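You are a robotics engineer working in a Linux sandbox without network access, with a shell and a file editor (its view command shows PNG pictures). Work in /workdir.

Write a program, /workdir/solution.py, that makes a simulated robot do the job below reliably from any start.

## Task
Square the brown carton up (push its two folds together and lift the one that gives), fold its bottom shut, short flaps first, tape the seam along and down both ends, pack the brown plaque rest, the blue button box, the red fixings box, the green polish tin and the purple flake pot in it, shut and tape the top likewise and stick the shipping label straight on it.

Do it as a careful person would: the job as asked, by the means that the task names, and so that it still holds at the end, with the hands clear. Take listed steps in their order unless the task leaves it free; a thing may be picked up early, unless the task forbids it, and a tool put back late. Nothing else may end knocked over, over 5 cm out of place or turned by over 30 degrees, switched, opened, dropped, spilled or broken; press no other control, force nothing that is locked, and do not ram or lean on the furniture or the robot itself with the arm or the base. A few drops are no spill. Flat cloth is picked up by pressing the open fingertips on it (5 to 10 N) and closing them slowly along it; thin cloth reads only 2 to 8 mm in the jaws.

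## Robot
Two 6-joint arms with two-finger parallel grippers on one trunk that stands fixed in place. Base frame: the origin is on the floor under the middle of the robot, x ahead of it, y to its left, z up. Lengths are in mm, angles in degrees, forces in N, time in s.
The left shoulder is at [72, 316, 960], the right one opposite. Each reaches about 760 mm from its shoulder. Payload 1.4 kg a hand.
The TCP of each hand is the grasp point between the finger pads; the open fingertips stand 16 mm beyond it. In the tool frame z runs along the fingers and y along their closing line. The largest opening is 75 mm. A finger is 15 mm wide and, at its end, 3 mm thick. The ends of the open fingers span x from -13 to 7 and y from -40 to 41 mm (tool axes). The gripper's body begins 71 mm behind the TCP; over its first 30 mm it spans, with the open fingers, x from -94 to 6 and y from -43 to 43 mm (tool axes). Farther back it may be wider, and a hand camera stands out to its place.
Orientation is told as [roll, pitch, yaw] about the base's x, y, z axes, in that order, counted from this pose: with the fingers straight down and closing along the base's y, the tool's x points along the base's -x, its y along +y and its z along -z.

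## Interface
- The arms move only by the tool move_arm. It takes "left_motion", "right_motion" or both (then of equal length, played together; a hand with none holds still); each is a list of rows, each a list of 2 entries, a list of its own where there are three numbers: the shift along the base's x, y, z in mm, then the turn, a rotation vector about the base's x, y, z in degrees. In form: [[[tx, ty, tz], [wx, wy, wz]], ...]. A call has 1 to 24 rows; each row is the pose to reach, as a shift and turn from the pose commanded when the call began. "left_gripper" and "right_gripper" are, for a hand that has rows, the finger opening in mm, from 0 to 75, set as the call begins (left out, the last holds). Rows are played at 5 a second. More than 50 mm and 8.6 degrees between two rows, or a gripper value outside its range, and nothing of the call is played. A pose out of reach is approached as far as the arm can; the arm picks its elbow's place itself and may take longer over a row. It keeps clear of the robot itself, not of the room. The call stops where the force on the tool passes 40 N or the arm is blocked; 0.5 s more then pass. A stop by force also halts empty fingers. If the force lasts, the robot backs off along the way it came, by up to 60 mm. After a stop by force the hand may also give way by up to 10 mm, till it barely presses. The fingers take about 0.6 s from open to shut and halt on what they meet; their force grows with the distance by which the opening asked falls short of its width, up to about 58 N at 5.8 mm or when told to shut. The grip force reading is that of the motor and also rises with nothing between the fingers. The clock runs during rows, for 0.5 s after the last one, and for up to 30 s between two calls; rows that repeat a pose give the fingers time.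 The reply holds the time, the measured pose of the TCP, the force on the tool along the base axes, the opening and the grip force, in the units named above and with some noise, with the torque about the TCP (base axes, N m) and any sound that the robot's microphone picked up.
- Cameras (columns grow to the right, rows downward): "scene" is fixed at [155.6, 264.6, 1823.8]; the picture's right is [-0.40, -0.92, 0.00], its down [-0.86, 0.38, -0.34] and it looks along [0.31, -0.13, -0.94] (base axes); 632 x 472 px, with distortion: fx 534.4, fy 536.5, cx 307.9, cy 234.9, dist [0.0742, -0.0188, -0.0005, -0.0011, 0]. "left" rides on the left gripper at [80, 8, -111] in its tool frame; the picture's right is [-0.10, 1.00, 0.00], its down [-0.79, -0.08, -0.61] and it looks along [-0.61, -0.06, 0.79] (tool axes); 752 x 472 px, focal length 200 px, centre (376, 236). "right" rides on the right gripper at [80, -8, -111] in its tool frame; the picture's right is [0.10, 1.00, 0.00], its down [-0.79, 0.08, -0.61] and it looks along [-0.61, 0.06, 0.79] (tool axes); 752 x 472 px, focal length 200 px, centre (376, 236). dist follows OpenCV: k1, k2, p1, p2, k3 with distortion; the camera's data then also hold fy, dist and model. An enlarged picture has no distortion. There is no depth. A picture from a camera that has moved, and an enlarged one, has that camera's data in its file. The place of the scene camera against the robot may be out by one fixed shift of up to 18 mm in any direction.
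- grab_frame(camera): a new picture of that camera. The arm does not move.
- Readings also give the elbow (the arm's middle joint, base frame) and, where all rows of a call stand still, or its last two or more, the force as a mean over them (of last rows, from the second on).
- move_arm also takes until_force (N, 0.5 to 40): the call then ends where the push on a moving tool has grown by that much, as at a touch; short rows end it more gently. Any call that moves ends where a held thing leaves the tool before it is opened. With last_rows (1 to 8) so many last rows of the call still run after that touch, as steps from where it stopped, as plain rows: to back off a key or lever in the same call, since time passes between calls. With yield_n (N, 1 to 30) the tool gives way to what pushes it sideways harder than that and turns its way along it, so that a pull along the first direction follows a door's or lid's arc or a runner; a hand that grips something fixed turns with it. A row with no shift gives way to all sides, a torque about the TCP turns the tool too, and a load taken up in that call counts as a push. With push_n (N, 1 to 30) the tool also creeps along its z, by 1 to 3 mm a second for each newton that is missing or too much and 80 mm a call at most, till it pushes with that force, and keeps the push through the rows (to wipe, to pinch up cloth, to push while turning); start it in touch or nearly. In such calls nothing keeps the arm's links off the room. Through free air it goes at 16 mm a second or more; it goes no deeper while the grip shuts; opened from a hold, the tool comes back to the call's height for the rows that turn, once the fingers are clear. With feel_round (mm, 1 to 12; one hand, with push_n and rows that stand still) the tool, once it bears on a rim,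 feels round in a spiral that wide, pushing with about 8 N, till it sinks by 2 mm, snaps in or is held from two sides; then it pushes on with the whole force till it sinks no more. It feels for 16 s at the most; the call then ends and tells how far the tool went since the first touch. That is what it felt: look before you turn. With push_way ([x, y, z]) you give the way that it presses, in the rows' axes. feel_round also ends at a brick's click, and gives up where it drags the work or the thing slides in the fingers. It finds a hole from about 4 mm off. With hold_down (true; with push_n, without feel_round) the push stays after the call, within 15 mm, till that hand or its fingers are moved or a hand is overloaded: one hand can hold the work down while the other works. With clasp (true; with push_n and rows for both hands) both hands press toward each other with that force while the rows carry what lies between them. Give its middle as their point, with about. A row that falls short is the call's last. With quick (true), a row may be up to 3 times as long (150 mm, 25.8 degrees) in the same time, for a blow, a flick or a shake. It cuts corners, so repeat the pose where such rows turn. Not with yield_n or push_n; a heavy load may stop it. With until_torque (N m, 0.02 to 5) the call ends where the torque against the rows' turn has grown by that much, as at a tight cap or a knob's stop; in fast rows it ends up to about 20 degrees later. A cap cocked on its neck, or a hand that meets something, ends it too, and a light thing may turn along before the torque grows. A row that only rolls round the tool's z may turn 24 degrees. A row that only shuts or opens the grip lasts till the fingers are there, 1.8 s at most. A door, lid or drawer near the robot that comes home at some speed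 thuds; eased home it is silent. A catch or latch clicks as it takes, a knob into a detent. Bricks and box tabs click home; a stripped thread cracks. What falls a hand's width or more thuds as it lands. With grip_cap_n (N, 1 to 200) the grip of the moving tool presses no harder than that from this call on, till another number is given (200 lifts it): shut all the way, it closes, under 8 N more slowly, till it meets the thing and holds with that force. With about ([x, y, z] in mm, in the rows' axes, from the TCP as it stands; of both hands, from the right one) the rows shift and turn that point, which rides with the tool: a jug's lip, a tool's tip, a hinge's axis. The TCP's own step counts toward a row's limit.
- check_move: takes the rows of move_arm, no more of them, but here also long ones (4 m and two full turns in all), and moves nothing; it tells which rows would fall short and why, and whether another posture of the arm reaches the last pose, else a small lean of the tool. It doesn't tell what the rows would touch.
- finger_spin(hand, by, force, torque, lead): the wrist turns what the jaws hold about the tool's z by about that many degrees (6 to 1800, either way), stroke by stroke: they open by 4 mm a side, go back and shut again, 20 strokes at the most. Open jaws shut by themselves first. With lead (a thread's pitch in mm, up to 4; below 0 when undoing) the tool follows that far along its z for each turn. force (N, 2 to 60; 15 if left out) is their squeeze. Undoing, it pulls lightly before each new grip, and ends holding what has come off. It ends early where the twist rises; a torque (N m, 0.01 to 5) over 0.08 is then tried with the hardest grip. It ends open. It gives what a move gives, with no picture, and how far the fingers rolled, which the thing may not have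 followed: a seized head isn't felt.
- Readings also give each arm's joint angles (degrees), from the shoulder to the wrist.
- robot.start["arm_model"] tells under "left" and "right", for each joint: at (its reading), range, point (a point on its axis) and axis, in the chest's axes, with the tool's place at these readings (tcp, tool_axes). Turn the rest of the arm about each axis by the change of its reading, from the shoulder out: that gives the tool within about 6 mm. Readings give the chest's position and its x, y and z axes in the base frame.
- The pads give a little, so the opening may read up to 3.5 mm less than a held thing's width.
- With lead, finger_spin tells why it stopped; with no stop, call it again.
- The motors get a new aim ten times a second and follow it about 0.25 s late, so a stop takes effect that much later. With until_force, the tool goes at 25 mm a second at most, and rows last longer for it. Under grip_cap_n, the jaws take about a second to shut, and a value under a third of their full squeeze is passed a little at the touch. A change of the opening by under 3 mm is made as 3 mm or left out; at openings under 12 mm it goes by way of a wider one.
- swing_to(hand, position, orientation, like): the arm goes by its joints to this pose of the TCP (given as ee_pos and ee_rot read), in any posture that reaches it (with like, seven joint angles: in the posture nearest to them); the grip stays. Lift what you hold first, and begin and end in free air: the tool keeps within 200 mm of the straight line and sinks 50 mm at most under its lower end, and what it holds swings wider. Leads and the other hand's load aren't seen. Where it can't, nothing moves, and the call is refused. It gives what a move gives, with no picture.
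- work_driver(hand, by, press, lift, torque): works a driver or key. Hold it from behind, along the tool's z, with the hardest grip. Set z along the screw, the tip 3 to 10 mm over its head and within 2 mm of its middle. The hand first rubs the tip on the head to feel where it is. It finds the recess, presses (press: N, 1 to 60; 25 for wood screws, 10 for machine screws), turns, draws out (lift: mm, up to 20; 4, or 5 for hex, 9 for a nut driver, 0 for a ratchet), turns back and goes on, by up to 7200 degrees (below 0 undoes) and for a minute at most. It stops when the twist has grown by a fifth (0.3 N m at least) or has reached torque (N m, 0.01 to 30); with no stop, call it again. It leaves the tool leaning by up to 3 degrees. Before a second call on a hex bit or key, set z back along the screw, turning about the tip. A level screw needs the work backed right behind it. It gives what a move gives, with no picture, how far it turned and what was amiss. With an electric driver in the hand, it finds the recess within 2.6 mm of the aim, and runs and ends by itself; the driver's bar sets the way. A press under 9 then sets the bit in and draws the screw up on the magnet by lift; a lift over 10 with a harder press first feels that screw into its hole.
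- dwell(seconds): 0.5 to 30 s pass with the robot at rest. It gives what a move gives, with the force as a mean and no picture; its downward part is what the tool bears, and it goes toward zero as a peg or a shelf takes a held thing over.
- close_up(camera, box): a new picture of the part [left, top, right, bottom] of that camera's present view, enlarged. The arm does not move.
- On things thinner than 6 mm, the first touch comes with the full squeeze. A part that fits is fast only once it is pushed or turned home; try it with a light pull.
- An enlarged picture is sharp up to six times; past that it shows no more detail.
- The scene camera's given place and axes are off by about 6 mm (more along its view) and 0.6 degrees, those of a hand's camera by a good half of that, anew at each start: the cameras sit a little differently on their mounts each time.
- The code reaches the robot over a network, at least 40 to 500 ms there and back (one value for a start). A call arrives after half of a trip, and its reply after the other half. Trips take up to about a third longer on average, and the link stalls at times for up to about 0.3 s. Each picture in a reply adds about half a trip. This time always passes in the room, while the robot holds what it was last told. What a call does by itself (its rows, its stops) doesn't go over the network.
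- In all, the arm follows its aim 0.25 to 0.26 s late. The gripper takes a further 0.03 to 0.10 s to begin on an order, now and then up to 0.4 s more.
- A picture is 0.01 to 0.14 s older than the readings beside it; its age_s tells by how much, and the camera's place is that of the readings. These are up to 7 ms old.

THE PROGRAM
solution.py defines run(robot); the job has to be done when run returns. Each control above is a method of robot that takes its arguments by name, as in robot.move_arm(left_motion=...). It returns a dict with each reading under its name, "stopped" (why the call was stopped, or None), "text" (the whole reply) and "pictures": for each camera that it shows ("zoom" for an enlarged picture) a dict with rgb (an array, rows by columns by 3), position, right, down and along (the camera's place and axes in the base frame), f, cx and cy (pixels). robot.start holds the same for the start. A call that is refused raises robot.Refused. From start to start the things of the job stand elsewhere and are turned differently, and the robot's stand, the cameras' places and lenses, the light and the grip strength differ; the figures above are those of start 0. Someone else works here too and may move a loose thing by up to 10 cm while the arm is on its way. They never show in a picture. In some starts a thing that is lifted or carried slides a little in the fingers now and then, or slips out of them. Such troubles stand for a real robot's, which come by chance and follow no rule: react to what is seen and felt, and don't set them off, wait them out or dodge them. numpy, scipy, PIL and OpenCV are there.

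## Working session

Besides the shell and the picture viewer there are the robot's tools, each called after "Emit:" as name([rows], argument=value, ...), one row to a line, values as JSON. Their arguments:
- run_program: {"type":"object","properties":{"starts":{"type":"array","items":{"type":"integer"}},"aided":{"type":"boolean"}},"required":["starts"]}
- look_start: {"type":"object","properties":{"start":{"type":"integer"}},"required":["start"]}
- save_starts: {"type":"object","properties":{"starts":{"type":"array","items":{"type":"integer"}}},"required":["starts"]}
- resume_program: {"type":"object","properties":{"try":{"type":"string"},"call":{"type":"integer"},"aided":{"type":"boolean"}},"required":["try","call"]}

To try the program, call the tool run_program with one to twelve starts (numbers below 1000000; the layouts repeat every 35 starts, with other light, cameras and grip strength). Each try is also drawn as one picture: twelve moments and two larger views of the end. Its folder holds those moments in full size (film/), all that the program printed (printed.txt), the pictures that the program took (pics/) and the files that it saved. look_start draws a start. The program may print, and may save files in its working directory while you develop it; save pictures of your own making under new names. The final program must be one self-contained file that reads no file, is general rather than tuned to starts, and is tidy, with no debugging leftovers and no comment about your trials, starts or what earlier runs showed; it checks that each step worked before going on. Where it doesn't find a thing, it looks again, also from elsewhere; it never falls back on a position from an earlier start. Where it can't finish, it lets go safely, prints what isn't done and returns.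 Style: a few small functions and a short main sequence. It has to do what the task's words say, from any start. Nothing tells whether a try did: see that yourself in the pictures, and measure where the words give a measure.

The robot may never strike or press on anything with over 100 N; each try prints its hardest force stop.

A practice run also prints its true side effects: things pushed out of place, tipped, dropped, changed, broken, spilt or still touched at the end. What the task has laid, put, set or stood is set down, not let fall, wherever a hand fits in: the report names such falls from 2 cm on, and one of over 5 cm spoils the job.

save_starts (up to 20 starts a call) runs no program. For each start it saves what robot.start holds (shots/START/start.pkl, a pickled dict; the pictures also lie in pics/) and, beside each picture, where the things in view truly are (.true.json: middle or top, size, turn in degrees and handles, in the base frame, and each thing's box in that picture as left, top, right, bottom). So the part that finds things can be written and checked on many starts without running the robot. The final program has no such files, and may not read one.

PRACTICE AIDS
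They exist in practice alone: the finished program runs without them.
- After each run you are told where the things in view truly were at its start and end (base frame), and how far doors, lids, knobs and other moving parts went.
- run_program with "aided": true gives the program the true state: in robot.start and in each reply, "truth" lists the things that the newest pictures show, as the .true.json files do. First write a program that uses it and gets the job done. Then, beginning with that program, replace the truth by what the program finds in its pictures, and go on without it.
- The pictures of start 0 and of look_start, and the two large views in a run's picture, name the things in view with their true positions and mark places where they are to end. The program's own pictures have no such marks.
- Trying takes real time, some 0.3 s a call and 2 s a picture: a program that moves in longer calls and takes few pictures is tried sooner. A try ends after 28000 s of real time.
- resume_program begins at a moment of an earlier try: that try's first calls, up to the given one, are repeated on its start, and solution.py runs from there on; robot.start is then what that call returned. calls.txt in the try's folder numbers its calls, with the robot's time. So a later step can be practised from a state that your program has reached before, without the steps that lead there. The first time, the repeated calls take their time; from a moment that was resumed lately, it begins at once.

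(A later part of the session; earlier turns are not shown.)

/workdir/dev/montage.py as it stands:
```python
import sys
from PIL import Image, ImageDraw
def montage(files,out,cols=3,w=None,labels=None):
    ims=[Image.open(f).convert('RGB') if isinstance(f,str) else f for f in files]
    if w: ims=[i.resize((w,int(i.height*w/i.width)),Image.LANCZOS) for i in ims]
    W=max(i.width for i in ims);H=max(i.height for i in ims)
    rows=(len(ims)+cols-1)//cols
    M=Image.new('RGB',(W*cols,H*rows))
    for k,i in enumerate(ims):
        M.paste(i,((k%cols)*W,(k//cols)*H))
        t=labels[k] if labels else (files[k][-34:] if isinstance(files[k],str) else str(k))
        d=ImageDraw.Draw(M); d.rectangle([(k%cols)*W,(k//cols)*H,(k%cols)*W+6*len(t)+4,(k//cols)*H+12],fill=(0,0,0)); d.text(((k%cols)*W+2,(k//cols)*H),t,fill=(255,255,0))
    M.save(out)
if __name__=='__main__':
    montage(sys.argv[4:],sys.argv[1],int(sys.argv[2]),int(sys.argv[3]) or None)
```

View /workdir/view/m1.png

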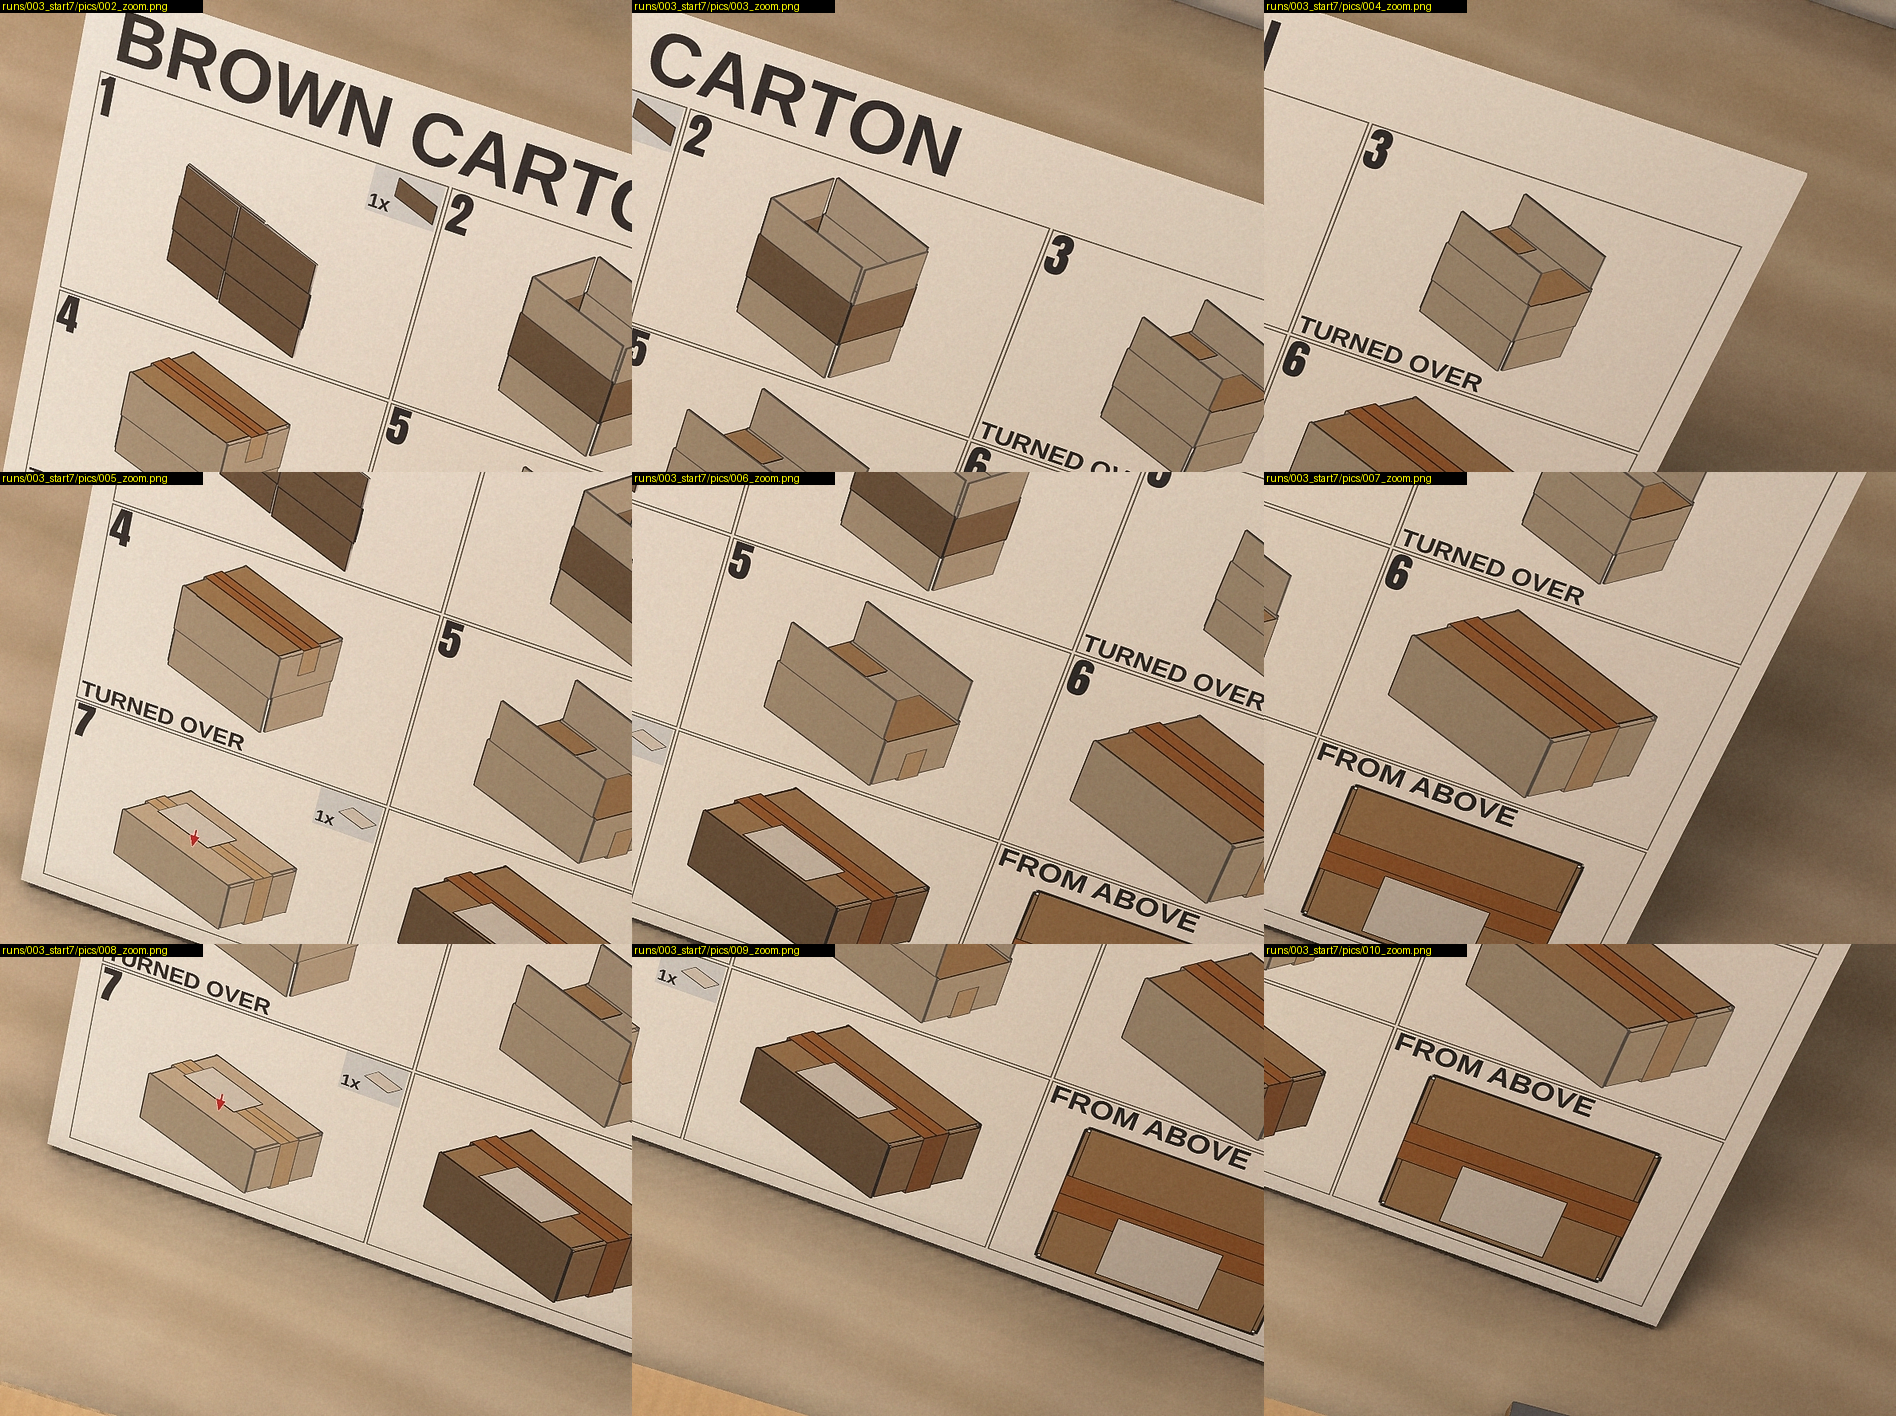

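View /workdir/view/m2.png

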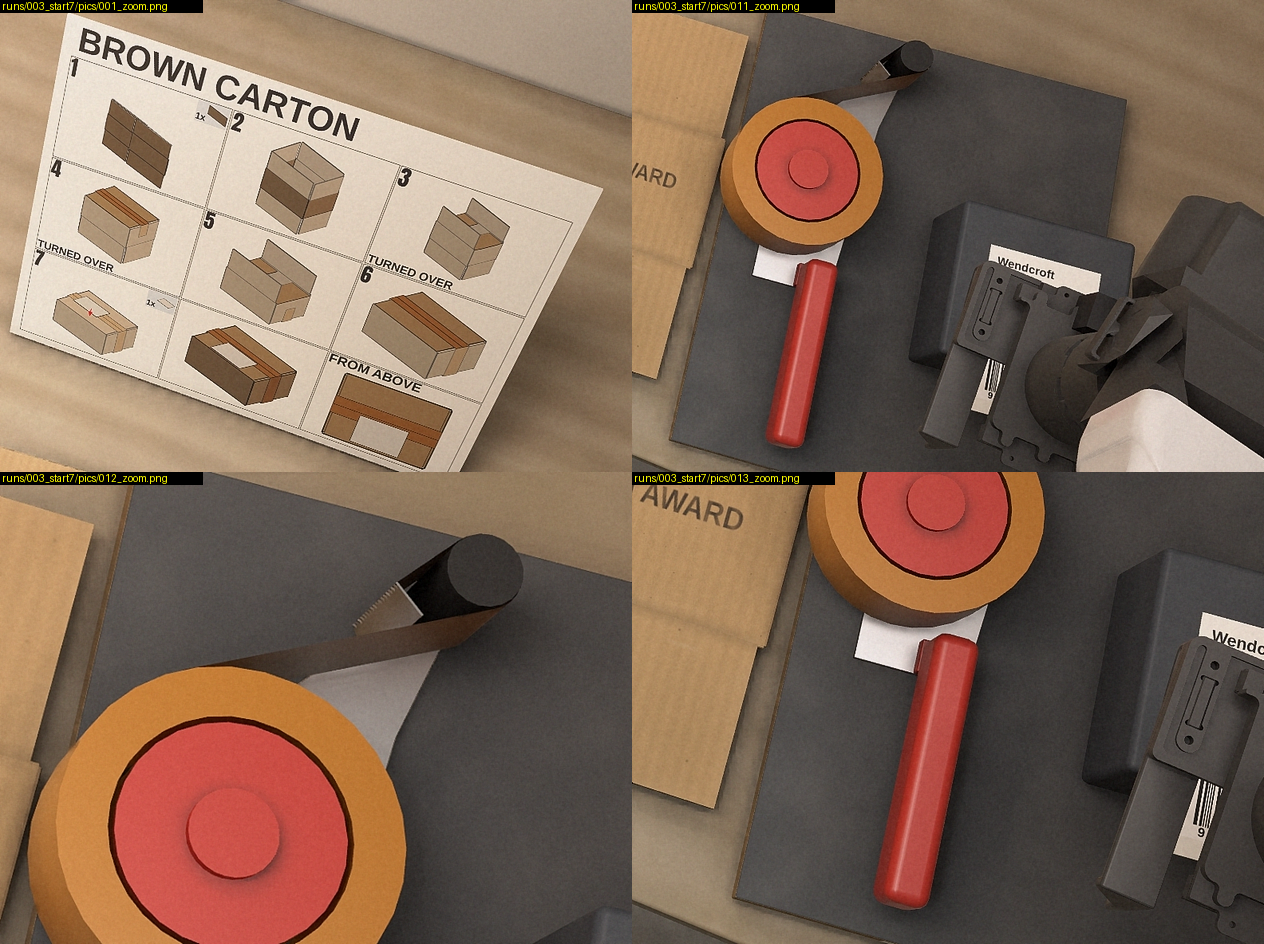

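```bash
cd /workdir; cat > dev/lay.py <<'E'
import json,pickle,numpy as np
def truth(s):
    T={}
    for c in ('scene','left','right'):
        for x in json.load(open(f'/workdir/shots/{s}/pics/000_{c}.true.json'))['things']: T.setdefault(x['name'],x)
    return T
def start(s): return pickle.load(open(f'/workdir/shots/{s}/start.pkl','rb'))
if __name__=='__main__':
  names=set()
  for s in range(35):
    T=truth(s); d=start(s); names|=set(T)
    def f(n):
        x=T.get(n)
        if not x: return '      -        '
        c=x.get('centre',x.get('top')); return '%4d %4d %3d %4d'%(c[0],c[1],c[2],x['yaw'])
    p=d['pictures']['scene']
    print('%2d'%s,'C',f('brown carton inside'),'|G',f('red tape gun'),'|L',f('shipping label'),'|tin',f('green polish tin'),'|cam',p['position'].round().astype(int),int(p['f']))
  print(names)
E
python3 dev/lay.py; python3 dev/montage.py view/m1.png 5 380 shots/{17..34}/pics/000_scene.png
```

```text
 0 C  442  133 828  -90 |G  502 -248 784    2 |L  465 -407 830  -88 |tin  507  460 766   67 |cam [ 156  265 1824] 534
 1 C  468  -18 828  -87 |G       -         |L  461 -527 830  -91 |tin  519  439 766  -20 |cam [ 161 -630 1644] 390
 2 C  339   50 828 -107 |G       -         |L  303 -522 830  -93 |tin  431  439 766  -26 |cam [ 239 1330 1124] 631
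 3 C  337   52 828 -100 |G  354 -354 784    0 |L  311 -512 830  -90 |tin  517  323 766  179 |cam [ 142  520 1723] 532
 4 C  400  126 828  -94 |G  494 -255 784    2 |L  456 -414 830  -88 |tin  661  450 766  -91 |cam [-763 1368 2247] 631
 5 C  315   95 828 -113 |G       -         |L  301 -495 830  -92 |tin  537  402 766 -101 |cam [ 245  791 1490] 520
 6 C  467   27 828  -89 |G  544 -374 784   -2 |L  494 -530 830  -92 |tin  509  410 766   43 |cam [ -15 -392 1750] 471
 7 C  372   93 828  -86 |G  440 -259 784    6 |L  414 -420 830  -84 |tin  498  385 766  134 |cam [ 160  -84 1860] 551
 8 C  441   79 828  -73 |G       -         |L  517 -437 830  -90 |tin  569  471 766   -5 |cam [ 283  594 1708] 480
 9 C  448  102 828  -89 |G  488 -337 784    4 |L  456 -497 830  -86 |tin  607  331 766   85 |cam [  96  546 1689] 484
10 C  418  134 828  -98 |G       -         |L  445 -387 830  -95 |tin  607  484 766   37 |cam [ 258 -693 1456] 436
11 C  483   66 828  -93 |G  601 -300 784    3 |L  566 -460 830  -87 |tin  545  487 766   13 |cam [  39  584 1612] 455
12 C  382   25 828  -90 |G       -         |L  407 -517 830  -90 |tin  587  290 766  131 |cam [ 174 -664 1652] 428
13 C  341   10 828  -91 |G  448 -337 784    1 |L  406 -495 830  -89 |tin  485  233 766   93 |cam [ 296 -704 1601] 430
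14 C  332  -25 828  -90 |G       -         |L  353 -535 830  -94 |tin  483  220 766  172 |cam [  75 -679 1594] 438
15 C  270   56 828  -90 |G       -         |L  294 -481 830  -89 |tin  567  389 766  -86 |cam [-333 -609 1873] 631
16 C  375   78 828  -94 |G       -         |L  344 -437 830  -91 |tin  476  431 766   34 |cam [ 212 -628 1593] 382
17 C  489   95 828  -94 |G       -         |L  449 -467 830  -93 |tin  532  319 766   97 |cam [ 256 -727 1572] 456
18 C  398  134 828 -103 |G  453 -248 784   -3 |L  402 -403 830  -93 |tin  557  393 766 -174 |cam [  34  523 1673] 465
19 C  300    4 828  -81 |G       -         |L  355 -525 830  -88 |tin  372  377 766   33 |cam [ 159 -728 1581] 389
20 C  397   67 828 -110 |G  459 -324 784   -4 |L  405 -478 830  -94 |tin  532  397 766  -75 |cam [  55  507 1702] 616
21 C  362  109 828  -80 |G       -         |L  395 -423 830  -94 |tin  530  374 766  128 |cam [ 120 -603 1601] 448
22 C  435  100 828  -84 |G  449 -257 784   -3 |L  396 -411 830  -93 |tin  519  426 766 -121 |cam [ -86  844 1118] 620
23 C  432   75 828  -90 |G       -         |L  446 -436 830  -91 |tin  509  425 766   38 |cam [-418 1190 1854] 631
24 C  384  105 828  -65 |G       -         |L  466 -518 830  -89 |tin  693  265 766  177 |cam [-200  441 2020] 631
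25 C  332  125 828  -90 |G       -         |L  357 -417 830  -90 |tin  464  463 766   61 |cam [  63  -97 1828] 558
26 C  392  128 828  -90 |G       -         |L  463 -402 830  -89 |tin  502  432 766   64 |cam [ 159  620 1672] 541
27 C  482  125 828  -90 |G       -         |L  507 -417 830  -90 |tin  514  439 766  115 |cam [ 277 -552 1640] 413
28 C  453   58 828  -92 |G       -         |L  449 -473 830  -88 |tin  613  352 766  147 |cam [ 196 -724 1536] 447
29 C  383   76 828  -85 |G  511 -325 784   -2 |L  463 -480 830  -92 |tin  460  396 766   58 |cam [ 176   40 1874] 472
30 C  371  133 828 -101 |G  439 -253 784   -1 |L  393 -410 830  -91 |tin  602  441 766 -135 |cam [  29 -369 1700] 454
31 C  302   85 828  -93 |G       -         |L  358 -429 830  -88 |tin  428  440 766   41 |cam [ -26 1486 1804] 631
32 C  432  125 828  -90 |G  500 -260 784    0 |L  457 -417 830  -90 |tin  471  497 766   34 |cam [ 219  666 1698] 427
33 C  302  126 828  -66 |G       -         |L  354 -387 830  -86 |tin  490  548 766  -54 |cam [ 127  174 1894] 463
34 C  452  118 828  -95 |G       -         |L  460 -412 830  -85 |tin  470  369 766  124 |cam [ 259 -512 1668] 422
{'packing board', 'brown carton front bottom flap', 'brown carton left wall', 'label feeder', 'brown carton right top flap', 'shipping label', 'purple flake pot', 'red tape gun', 'brown carton right bottom flap', 'brown carton inside', 'brown carton front top flap', 'brown plaque rest', 'brown carton back top flap', 'green polish tin', 'brown carton', 'brown carton left top flap', 'blue button box', 'brown carton back bottom flap', 'brown carton left bottom flap', 'brown carton back wall', 'brown carton right wall', 'red fixings box', 'order board'}
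```

View /workdir/view/m1.png

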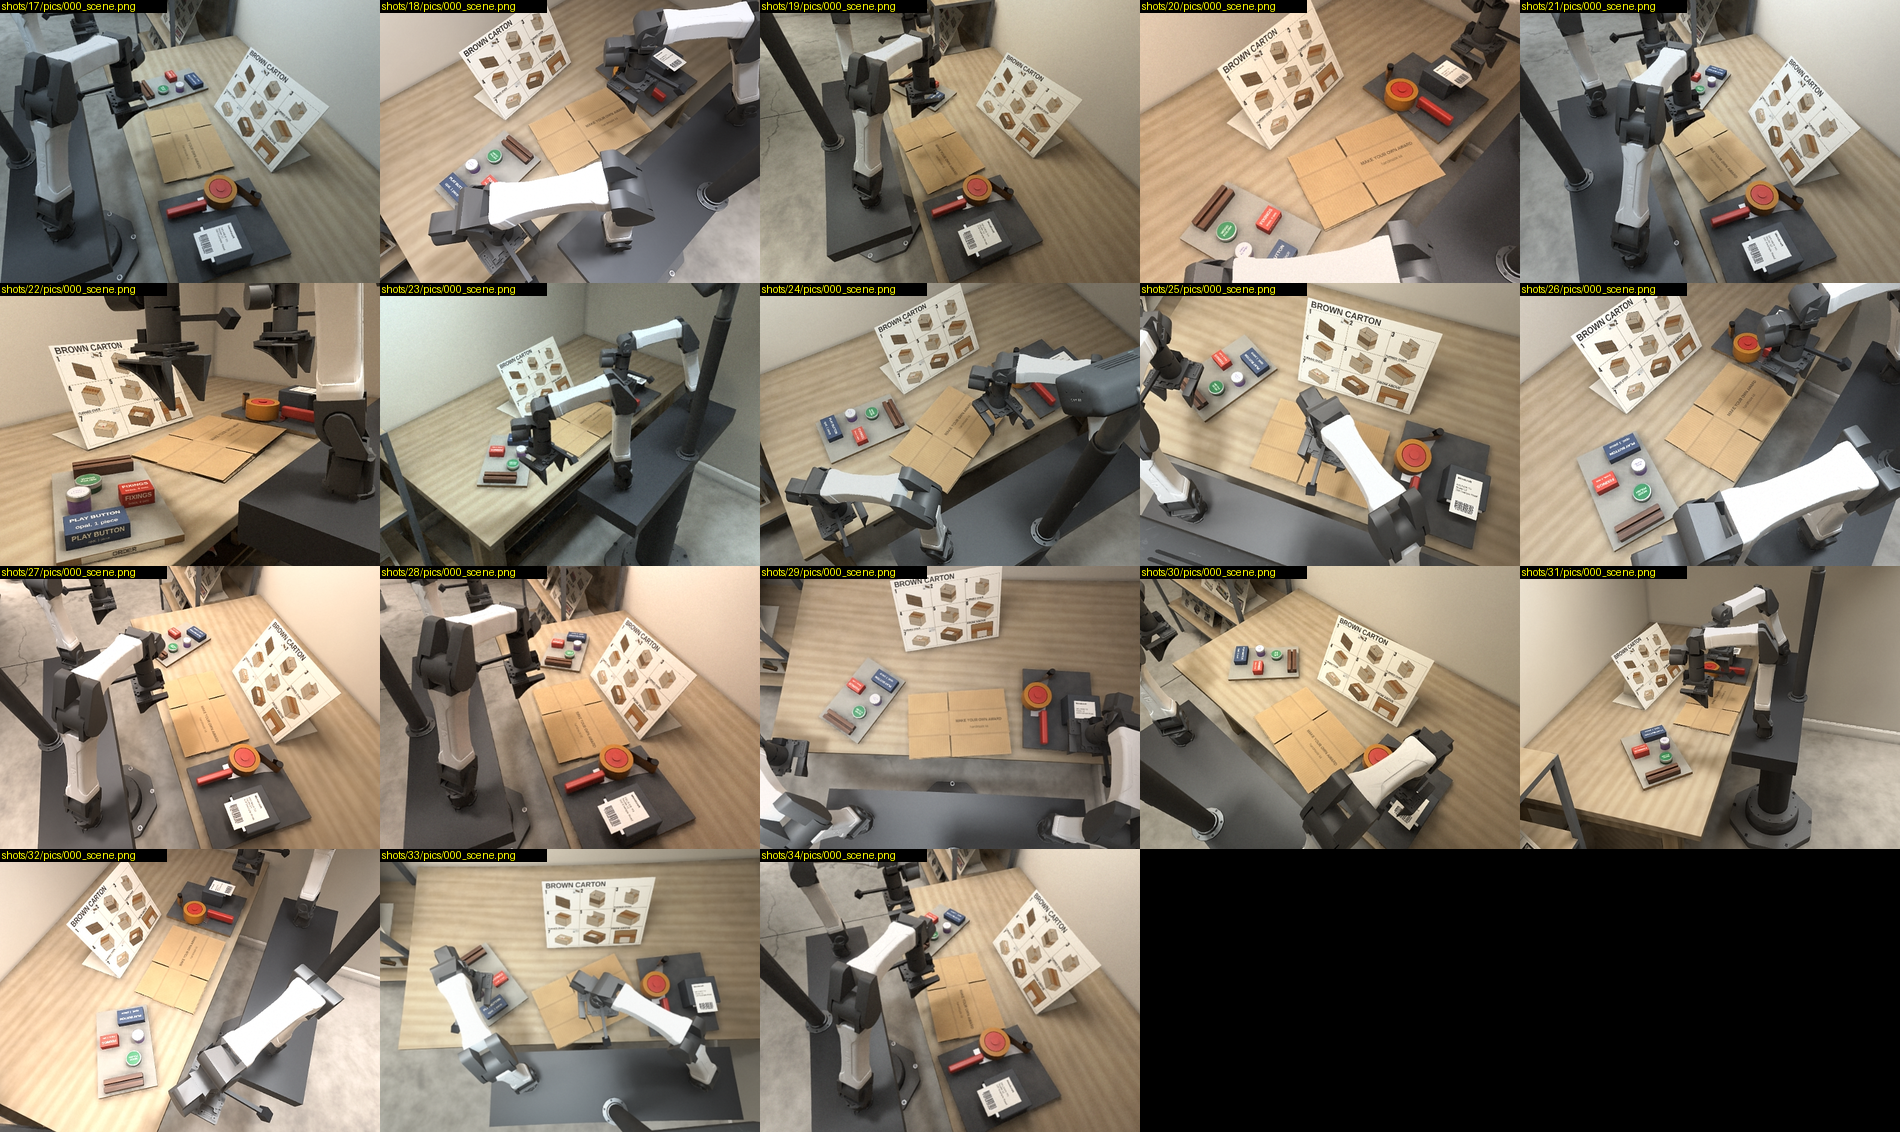

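```bash
cd /workdir; cat > solution.py <<'E'
import numpy as np, json, time, os
def zoom(robot,p,half):
    c=robot.start['pictures']['scene']; d=np.array(p)-c['position']; z=d@c['along']
    u=c['cx']+c['f']*(d@c['right'])/z; v=c['cy']+c['f']*(d@c['down'])/z; h=half*c['f']/z
    return robot.close_up(camera='scene',box=[int(max(0,u-h*4/3)),int(max(0,v-h)),int(u+h*4/3),int(v+h)])
def run(robot):
    print(os.getcwd(), os.path.exists('/workdir/dev/lay.py'))
    t=time.time()
    r=robot.move_arm(left_motion=[[[10*k,30*k,-5*k],[0,0,0]] for k in range(1,11)])
    print(time.time()-t, r['text'], list(r['pictures']), type(r['pictures']),type(r)); t=time.time()
    print([x['name'] for x in r['truth']])
    p=np.array(r['left_ee_pos'])
    zoom(robot,p+[20,0,90],150); print(time.time()-t); t=time.time()
    r=robot.move_arm(left_motion=[[[0,0,0],[0,0,0]]]*3,left_gripper=0); print(time.time()-t); t=time.time()
    zoom(robot,p+[20,0,40],70)
    r=robot.move_arm(left_motion=[[[0,0,0],[0,0,7.5*k]] for k in range(1,13)]); print(time.time()-t); t=time.time()
    zoom(robot,p+[0,0,40],70)
    r=robot.move_arm(left_motion=[[[0,0,0],[0,0,0]]]*3,left_gripper=75); t=time.time()
    zoom(robot,p+[0,0,90],150);t=time.time()
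    r=robot.dwell(seconds=5); print('dwell5',time.time()-t, r.keys()); t=time.time()
    r=robot.check_move(left_motion=[[[300,0,0],[0,-60,0]]]); print(time.time()-t, r['text']); t=time.time()
    r=robot.swing_to(hand='left',position=[400,400,950],orientation=[0,0,0]); print(time.time()-t, r['text']); t=time.time()
E
```

```text
(no output)
```

Emit:
run_program(starts=[2], aided=true)

```text
start 2: the program ran to its end; ended at 14 s after 11 calls; force stops 0; side effects: none; picture: runs/004_start2/film.png
truly, at the start (base frame, mm): brown carton middle [382.0, 37.0, 742.0], turned -107.0 degrees; brown plaque rest middle [500.0, 488.0, 767.0], turned -26.0 degrees; brown carton inside top [339.0, 50.0, 828.0], turned -107.0 degrees; blue button box middle [353.0, 293.0, 769.0], turned -26.0 degrees; red fixings box middle [467.0, 331.0, 770.0], turned -26.0 degrees; green polish tin middle [431.0, 439.0, 766.0], turned -26.0 degrees; purple flake pot middle [374.0, 381.0, 774.0], turned -26.0 degrees; shipping label middle [303.0, -522.0, 830.0], turned -93.0 degrees; brown carton back bottom flap middle [243.0, -98.0, 752.0], turned to 0.0 degrees (shut 90.0, open 0.0); brown carton front bottom flap middle [292.0, 64.0, 742.0], turned to 0.0 degrees (shut 90.0, open 0.0); brown carton left bottom flap middle [306.0, 97.0, 749.0], turned to 0.0 degrees (shut 90.0, open 0.0); brown carton back wall middle [333.0, -125.0, 752.0], turned to 178.0 degrees (shut 90.0, open 0.0); order board middle [433.0, 376.0, 747.0], turned -26.0 degrees; brown carton right bottom flap middle [237.0, -133.0, 745.0], turned to -0.0 degrees (shut 90.0, open 0.0); brown carton left wall middle [392.0, 71.0, 749.0], turned to 2.0 degrees (shut 90.0, open 0.0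); brown carton back top flap middle [423.0, -152.0, 752.0], turned to 0.0 degrees (shut 90.0, open 0.0)
truly, at the end (base frame, mm): brown carton middle [382.0, 37.0, 742.0], turned -107.0 degrees; brown plaque rest middle [500.0, 488.0, 767.0], turned -26.0 degrees; brown carton inside top [339.0, 50.0, 828.0], turned -107.0 degrees; blue button box middle [353.0, 293.0, 769.0], turned -26.0 degrees; red fixings box middle [467.0, 331.0, 770.0], turned -26.0 degrees; green polish tin middle [431.0, 439.0, 766.0], turned -26.0 degrees; purple flake pot middle [374.0, 381.0, 774.0], turned -26.0 degrees; shipping label middle [303.0, -522.0, 830.0], turned -93.0 degrees; order board middle [433.0, 376.0, 747.0], turned -26.0 degrees; brown carton back bottom flap middle [243.0, -98.0, 752.0], turned to 0.0 degrees (shut 90.0, open 0.0); brown carton front bottom flap middle [292.0, 64.0, 742.0], turned to 0.0 degrees (shut 90.0, open 0.0); brown carton left bottom flap middle [306.0, 97.0, 749.0], turned to 0.0 degrees (shut 90.0, open 0.0); brown carton back wall middle [333.0, -125.0, 752.0], turned to 178.0 degrees (shut 90.0, open 0.0); brown carton right bottom flap middle [237.0, -133.0, 745.0], turned to -0.0 degrees (shut 90.0, open 0.0); brown carton left wall middle [392.0, 71.0, 749.0], turned to 2.0 degrees (shut 90.0, open 0.0); brown carton back top flap middle [423.0, -152.0, 752.0], turned to 0.0 degrees (shut 90.0, open 0.0)
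truly, parts that move: brown carton back bottom flap turns from 90 (shut) to 0 (open) degrees: 0 at the start, 0 to 0 on the way, 0 at the end; brown carton front bottom flap turns from 90 (shut) to 0 (open) degrees: 0 at the start, 0 to 0 on the way, 0 at the end; brown carton left bottom flap turns from 90 (shut) to 0 (open) degrees: 0 at the start, 0 to 0 on the way, 0 at the end; brown carton back wall turns from 90 (shut) to 0 (open) degrees: 178 at the start, 178 to 178 on the way, 178 at the end; brown carton right bottom flap turns from 90 (shut) to 0 (open) degrees: -0 at the start, -0 to -0 on the way, -0 at the end; brown carton left wall turns from 90 (shut) to 0 (open) degrees: 2 at the start, 2 to 2 on the way, 2 at the end; brown carton back top flap turns from 90 (shut) to 0 (open) degrees: 0 at the start, 0 to 0 on the way, 0 at the end
4, 0.0, 37.0, 87.3, 90.0, -36.7]
left_elbow: [247.9, 441.2, 1114.1]
left hand out of reach, approached as far as the arm can: row 9 (row 9: joint 4 at its end (1 is at the shoulder); short by 6.0 mm and 0.0 degrees)
right_ee_pos: [272.8, -11.5, 972.2]
right_ee_rot: [0.6, 0.0, 0.6]
right_wrist_force: [0.1, -0.4, -0.7]
right_moment: [0.04, 0.0, 0.01]
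right_width: 74.9
right_grip_force: 0.0
right_joint angles: [48.2, 25.3, 0.0, 75.3, 78.9, 89.6, 47.6]
right_elbow: [149.1, -201.0, 1199.1]
left joints allow a turn about the tool's z of: [80.0, 0.0]
chest position: [0.2, -0.2, 960.1]
chest axes: [[1.0, 0.0, 0.0], [0.0, 1.0, 0.0], [0.0, 0.0, 1.0]] [] <class 'dict'> <class 'dict'>
['brown carton', 'brown plaque rest', 'brown carton inside', 'blue button box', 'red fixings box', 'green polish tin', 'purple flake pot', 'shipping label', 'brown carton back bottom flap', 'brown carton front bottom flap', 'brown carton left bottom flap', 'brown carton back wall', 'brown carton right bottom flap', 'brown carton left wall', 'order board', 'brown carton back top flap']
0.708200216293335
0.821281909942627
1.0813512802124023
dwell5 2.371556282043457 dict_keys(['stopped', 'text', 'time', 'left_ee_pos', 'left_ee_rot', 'left_wrist_force', 'left_mean force', 'left_moment', 'left_width', 'left_grip_force', 'left_joint angles', 'left_elbow', 'right_ee_pos', 'right_ee_rot', 'right_wrist_force', 'right_mean force', 'right_moment', 'right_width', 'right_grip_force', 'right_joint angles', 'right_elbow', 'chest position', 'chest axes', 'truth', 'pictures'])
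0.4228990077972412 left hand would fall short: row 1 (row 1: the arm can't take that pose from this posture; short by 119.0 mm and 23.0 degrees; no clear posture reaches the last pose from here; it does with the tool turned by [12.0, -17.0, 22.0] degrees about the base axes)
0.5658988952636719 time: 14.0
left_ee_pos: [396.4, 399.4, 949.7]
left_ee_rot: [-0.6, 1.1, -0.8]
left_wrist_force: [3.7, 0.6, 0.4]
left_moment: [0.04, 0.01, 0.0]
left_width: 74.9
left_grip_force: 0.0
left_joint angles: [-14.7, 28.5, 0.0, 75.9, 76.9, 89.7, -15.5]
left_elbow: [201.0, 337.0, 1192.1]
right_ee_pos: [272.9, -11.6, 972.2]
right_ee_rot: [0.6, 0.0, 0.6]
right_wrist_force: [1.2, 1.0, 0.3]
right_moment: [-0.01, 0.0, 0.01]
right_width: 74.9
right_grip_force: 0.0
right_joint angles: [48.2, 25.3, 0.0, 75.3, 78.9, 89.6, 47.6]
right_elbow: [149.1, -201.0, 1199.1]
chest position: [0.2, -0.2, 960.1]
chest axes: [[1.0, 0.0, 0.0], [0.0, 1.0, 0.0], [0.0, 0.0, 1.0]]
```

```bash
cd /workdir; head -12 runs/004_start2/printed.txt;  python3 dev/montage.py view/m2.png 2 0 $(ls runs/004_start2/pics/*zoom.png)
```

```text
/workdir/runs/004_start2 True
1.2050316333770752 time: 2.5
left_ee_pos: [405.5, 591.6, 926.5]
left_ee_rot: [0.7, -1.0, 0.1]
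left_wrist_force: [0.8, 0.2, 0.3]
left_moment: [0.06, -0.03, 0.02]
left_width: 74.9
left_grip_force: 0.0
left_joint angles: [-36.8, 54.4, 0.0, 37.0, 87.3, 90.0, -36.7]
left_elbow: [247.9, 441.2, 1114.1]
left hand out of reach, approached as far as the arm can: row 9 (row 9: joint 4 at its end (1 is at the shoulder); short by 6.0 mm and 0.0 degrees)
right_ee_pos: [272.8, -11.5, 972.2]
```

View /workdir/view/m2.png

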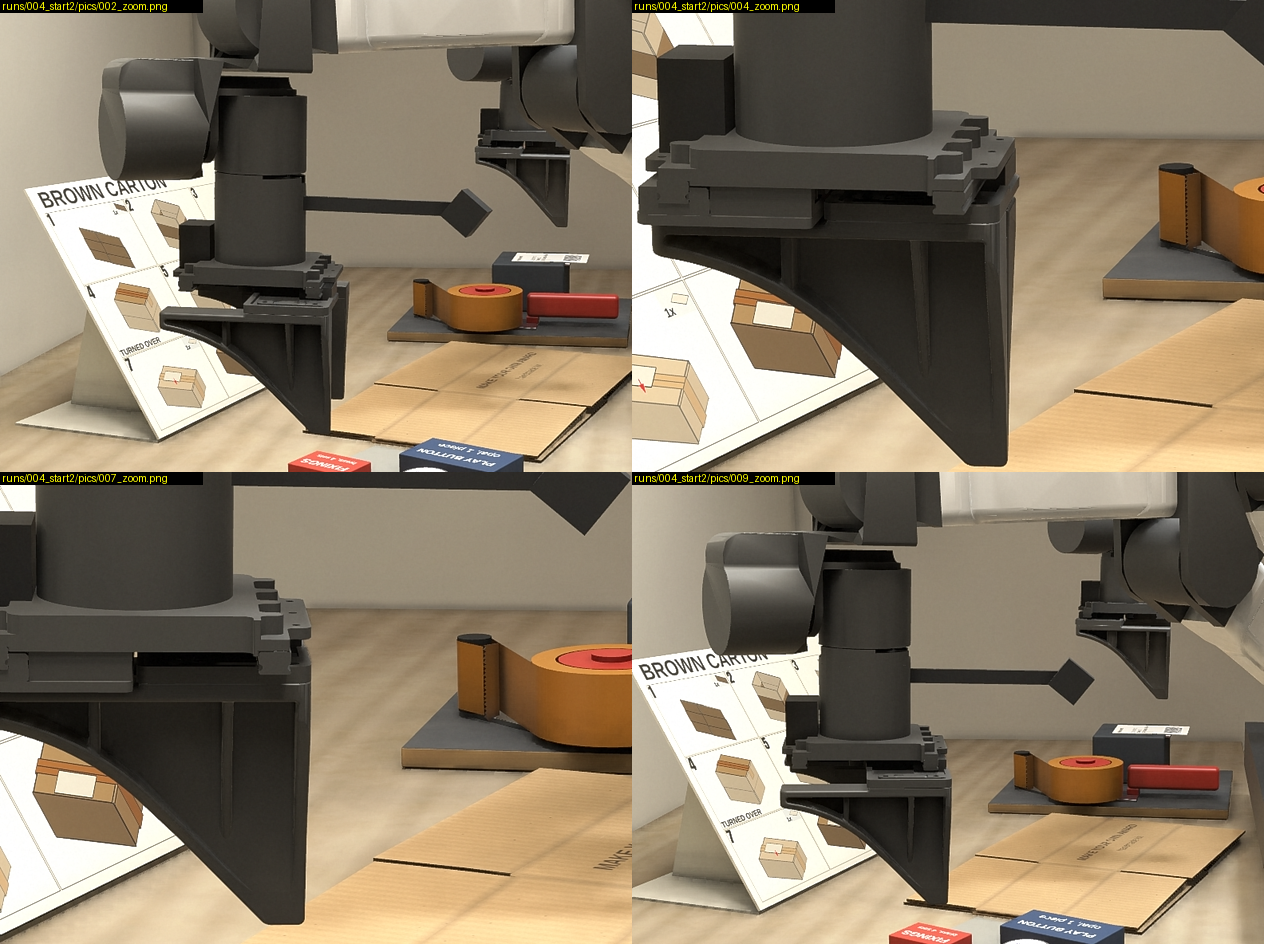

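```bash
cd /workdir; cat > dev/k0.py <<'E'
import sys; sys.path.insert(0,'/workdir/dev')
from lay import *
np.set_printoptions(precision=2,suppress=True,linewidth=150)
for s in (0,1,2,3):
  d=start(s)
  for h in ('left','right'):
    m=d['arm_model'][h]; P=np.array(m['point']);A=np.array(m['axis']);T=np.array(m['tcp']);X=np.array(m['tool_axes'])
    # wrist point
    t=np.linalg.lstsq(np.c_[A[5],-A[6]],P[6]-P[5],rcond=None); W=P[5]+A[5]*t[0][0]
    rad=(P[1]-P[0])[:2]; r=np.linalg.norm(rad); e=np.r_[rad/r,0]
    u=P[3]-P[1]; f=P[4]-P[3]; w=W-P[4]
    ang=lambda v:np.degrees(np.arctan2(v@e,v[2]))
    q=m['at']
    print(h,P[0],'r %.1f'%r,'az %.2f'%(np.degrees(np.arctan2(-A[1][0],A[1][1]))),q,'| L %.1f %.1f %.1f'%(np.linalg.norm(u),np.linalg.norm(f),np.linalg.norm(w)),'off %.2f %.2f %.2f'%(ang(u)-q[1],ang(f)-q[1]-q[3],(ang(w)-q[1]-q[3]-q[4]+180)%360-180),X@(T-W), t[1], A[5]@e, A[6]@X[2])
    c=d['pictures'][h]; from scipy.spatial.transform import Rotation as Ro
    R=Ro.from_euler('xyz',d[h+'_ee_rot'],degrees=True).as_matrix()@np.diag([-1,1,-1.])
    print('     cam',R.T@(c['position']-d[h+'_ee_pos']),R.T@c['right'],R.T@c['along'],c['f'])
E
python3 dev/k0.py
```

```text
left [ 60.  300.  -40.9] r 20.0 az 54.22 [-54.22, 2.13, 0.0, 95.63, 81.97, 90.17, -53.74] | L 264.0 252.3 74.0 off 0.00 -13.77 -0.00 [ 44.    -0.04 166.29] [0.] 0.99995931691078 -1.00003161
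     cam [  80.33    8.78 -111.36] [-0.1  1.   0. ] [-0.61 -0.06  0.79] 199.7
right [  60.  -300.   -40.9] r 20.0 az 49.12 [49.12, 27.19, 0.0, 72.51, 79.84, 89.66, 48.52] | L 264.0 252.3 74.0 off -0.01 -13.77 0.01 [ 44.02  -0.03 166.25] [0.] -0.999962595094566 1.00009882
     cam [  80.9    -6.99 -110.92] [0.1 1.  0. ] [-0.61  0.06  0.79] 199.7
left [ 60.  300.  -40.9] r 20.0 az 43.55 [-43.55, 4.04, 0.0, 102.69, 73.32, 90.39, -42.95] | L 264.0 252.2 74.1 off 0.00 -13.78 -0.01 [ 44.03   0.01 166.28] [0.] 1.0000278476244338 -1.00004765
     cam [  81.01    8.33 -111.34] [-0.1  1.   0. ] [-0.61 -0.06  0.79] 199.7
right [  60.  -300.   -40.9] r 20.0 az 42.95 [42.95, 14.74, 0.0, 89.71, 75.11, 90.37, 42.44] | L 264.0 252.3 74.0 off 0.01 -13.75 -0.02 [ 43.99  -0.09 166.28] [0.] -0.9999917483438312 1.00010016
     cam [  81.82   -8.28 -110.96] [0.1 1.  0. ] [-0.61  0.06  0.79] 199.7
left [ 60.  300.  -40.9] r 20.0 az 4.64 [-4.64, 5.98, 0.0, 100.17, 73.39, 89.76, -5.13] | L 264.0 252.2 73.9 off 0.02 -13.74 0.07 [ 43.98  -0.08 166.33] [0.01] 0.9999775602933034 -1.00008185
     cam [  81.31    7.79 -111.44] [-0.1  1.   0. ] [-0.61 -0.06  0.79] 199.7
right [  60.  -300.   -40.9] r 20.0 az 48.21 [48.21, 25.33, 0.0, 75.27, 78.95, 89.63, 47.64] | L 264.0 252.2 74.0 off 0.00 -13.76 -0.05 [ 44.05  -0.01 166.27] [0.] -0.9999293494030935 0.9999042100000001
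     cam [  81.01   -8.79 -111.1 ] [0.1 1.  0. ] [-0.61  0.06  0.79] 199.7
left [ 60.  300.  -40.9] r 20.0 az 49.18 [-49.19, 3.15, 0.0, 94.01, 82.67, 90.39, -48.62] | L 264.0 252.2 74.0 off 0.01 -13.76 -0.09 [ 44.    -0.03 166.32] [0.] 0.9999670972335901 -1.0000545
     cam [  80.93    6.82 -111.27] [-0.1  1.   0. ] [-0.61 -0.06  0.79] 199.7
right [  60.  -300.   -40.9] r 20.0 az -17.82 [-17.82, 6.09, 0.0, 100.76, 73.75, 90.57, -17.17] | L 264.0 252.2 74.0 off 0.01 -13.76 -0.00 [ 43.99  -0.03 166.3 ] [0.] -0.9999699414884251 1.0000087
     cam [  79.38   -8.99 -110.98] [0.1 1.  0. ] [-0.61  0.06  0.79] 199.7
```

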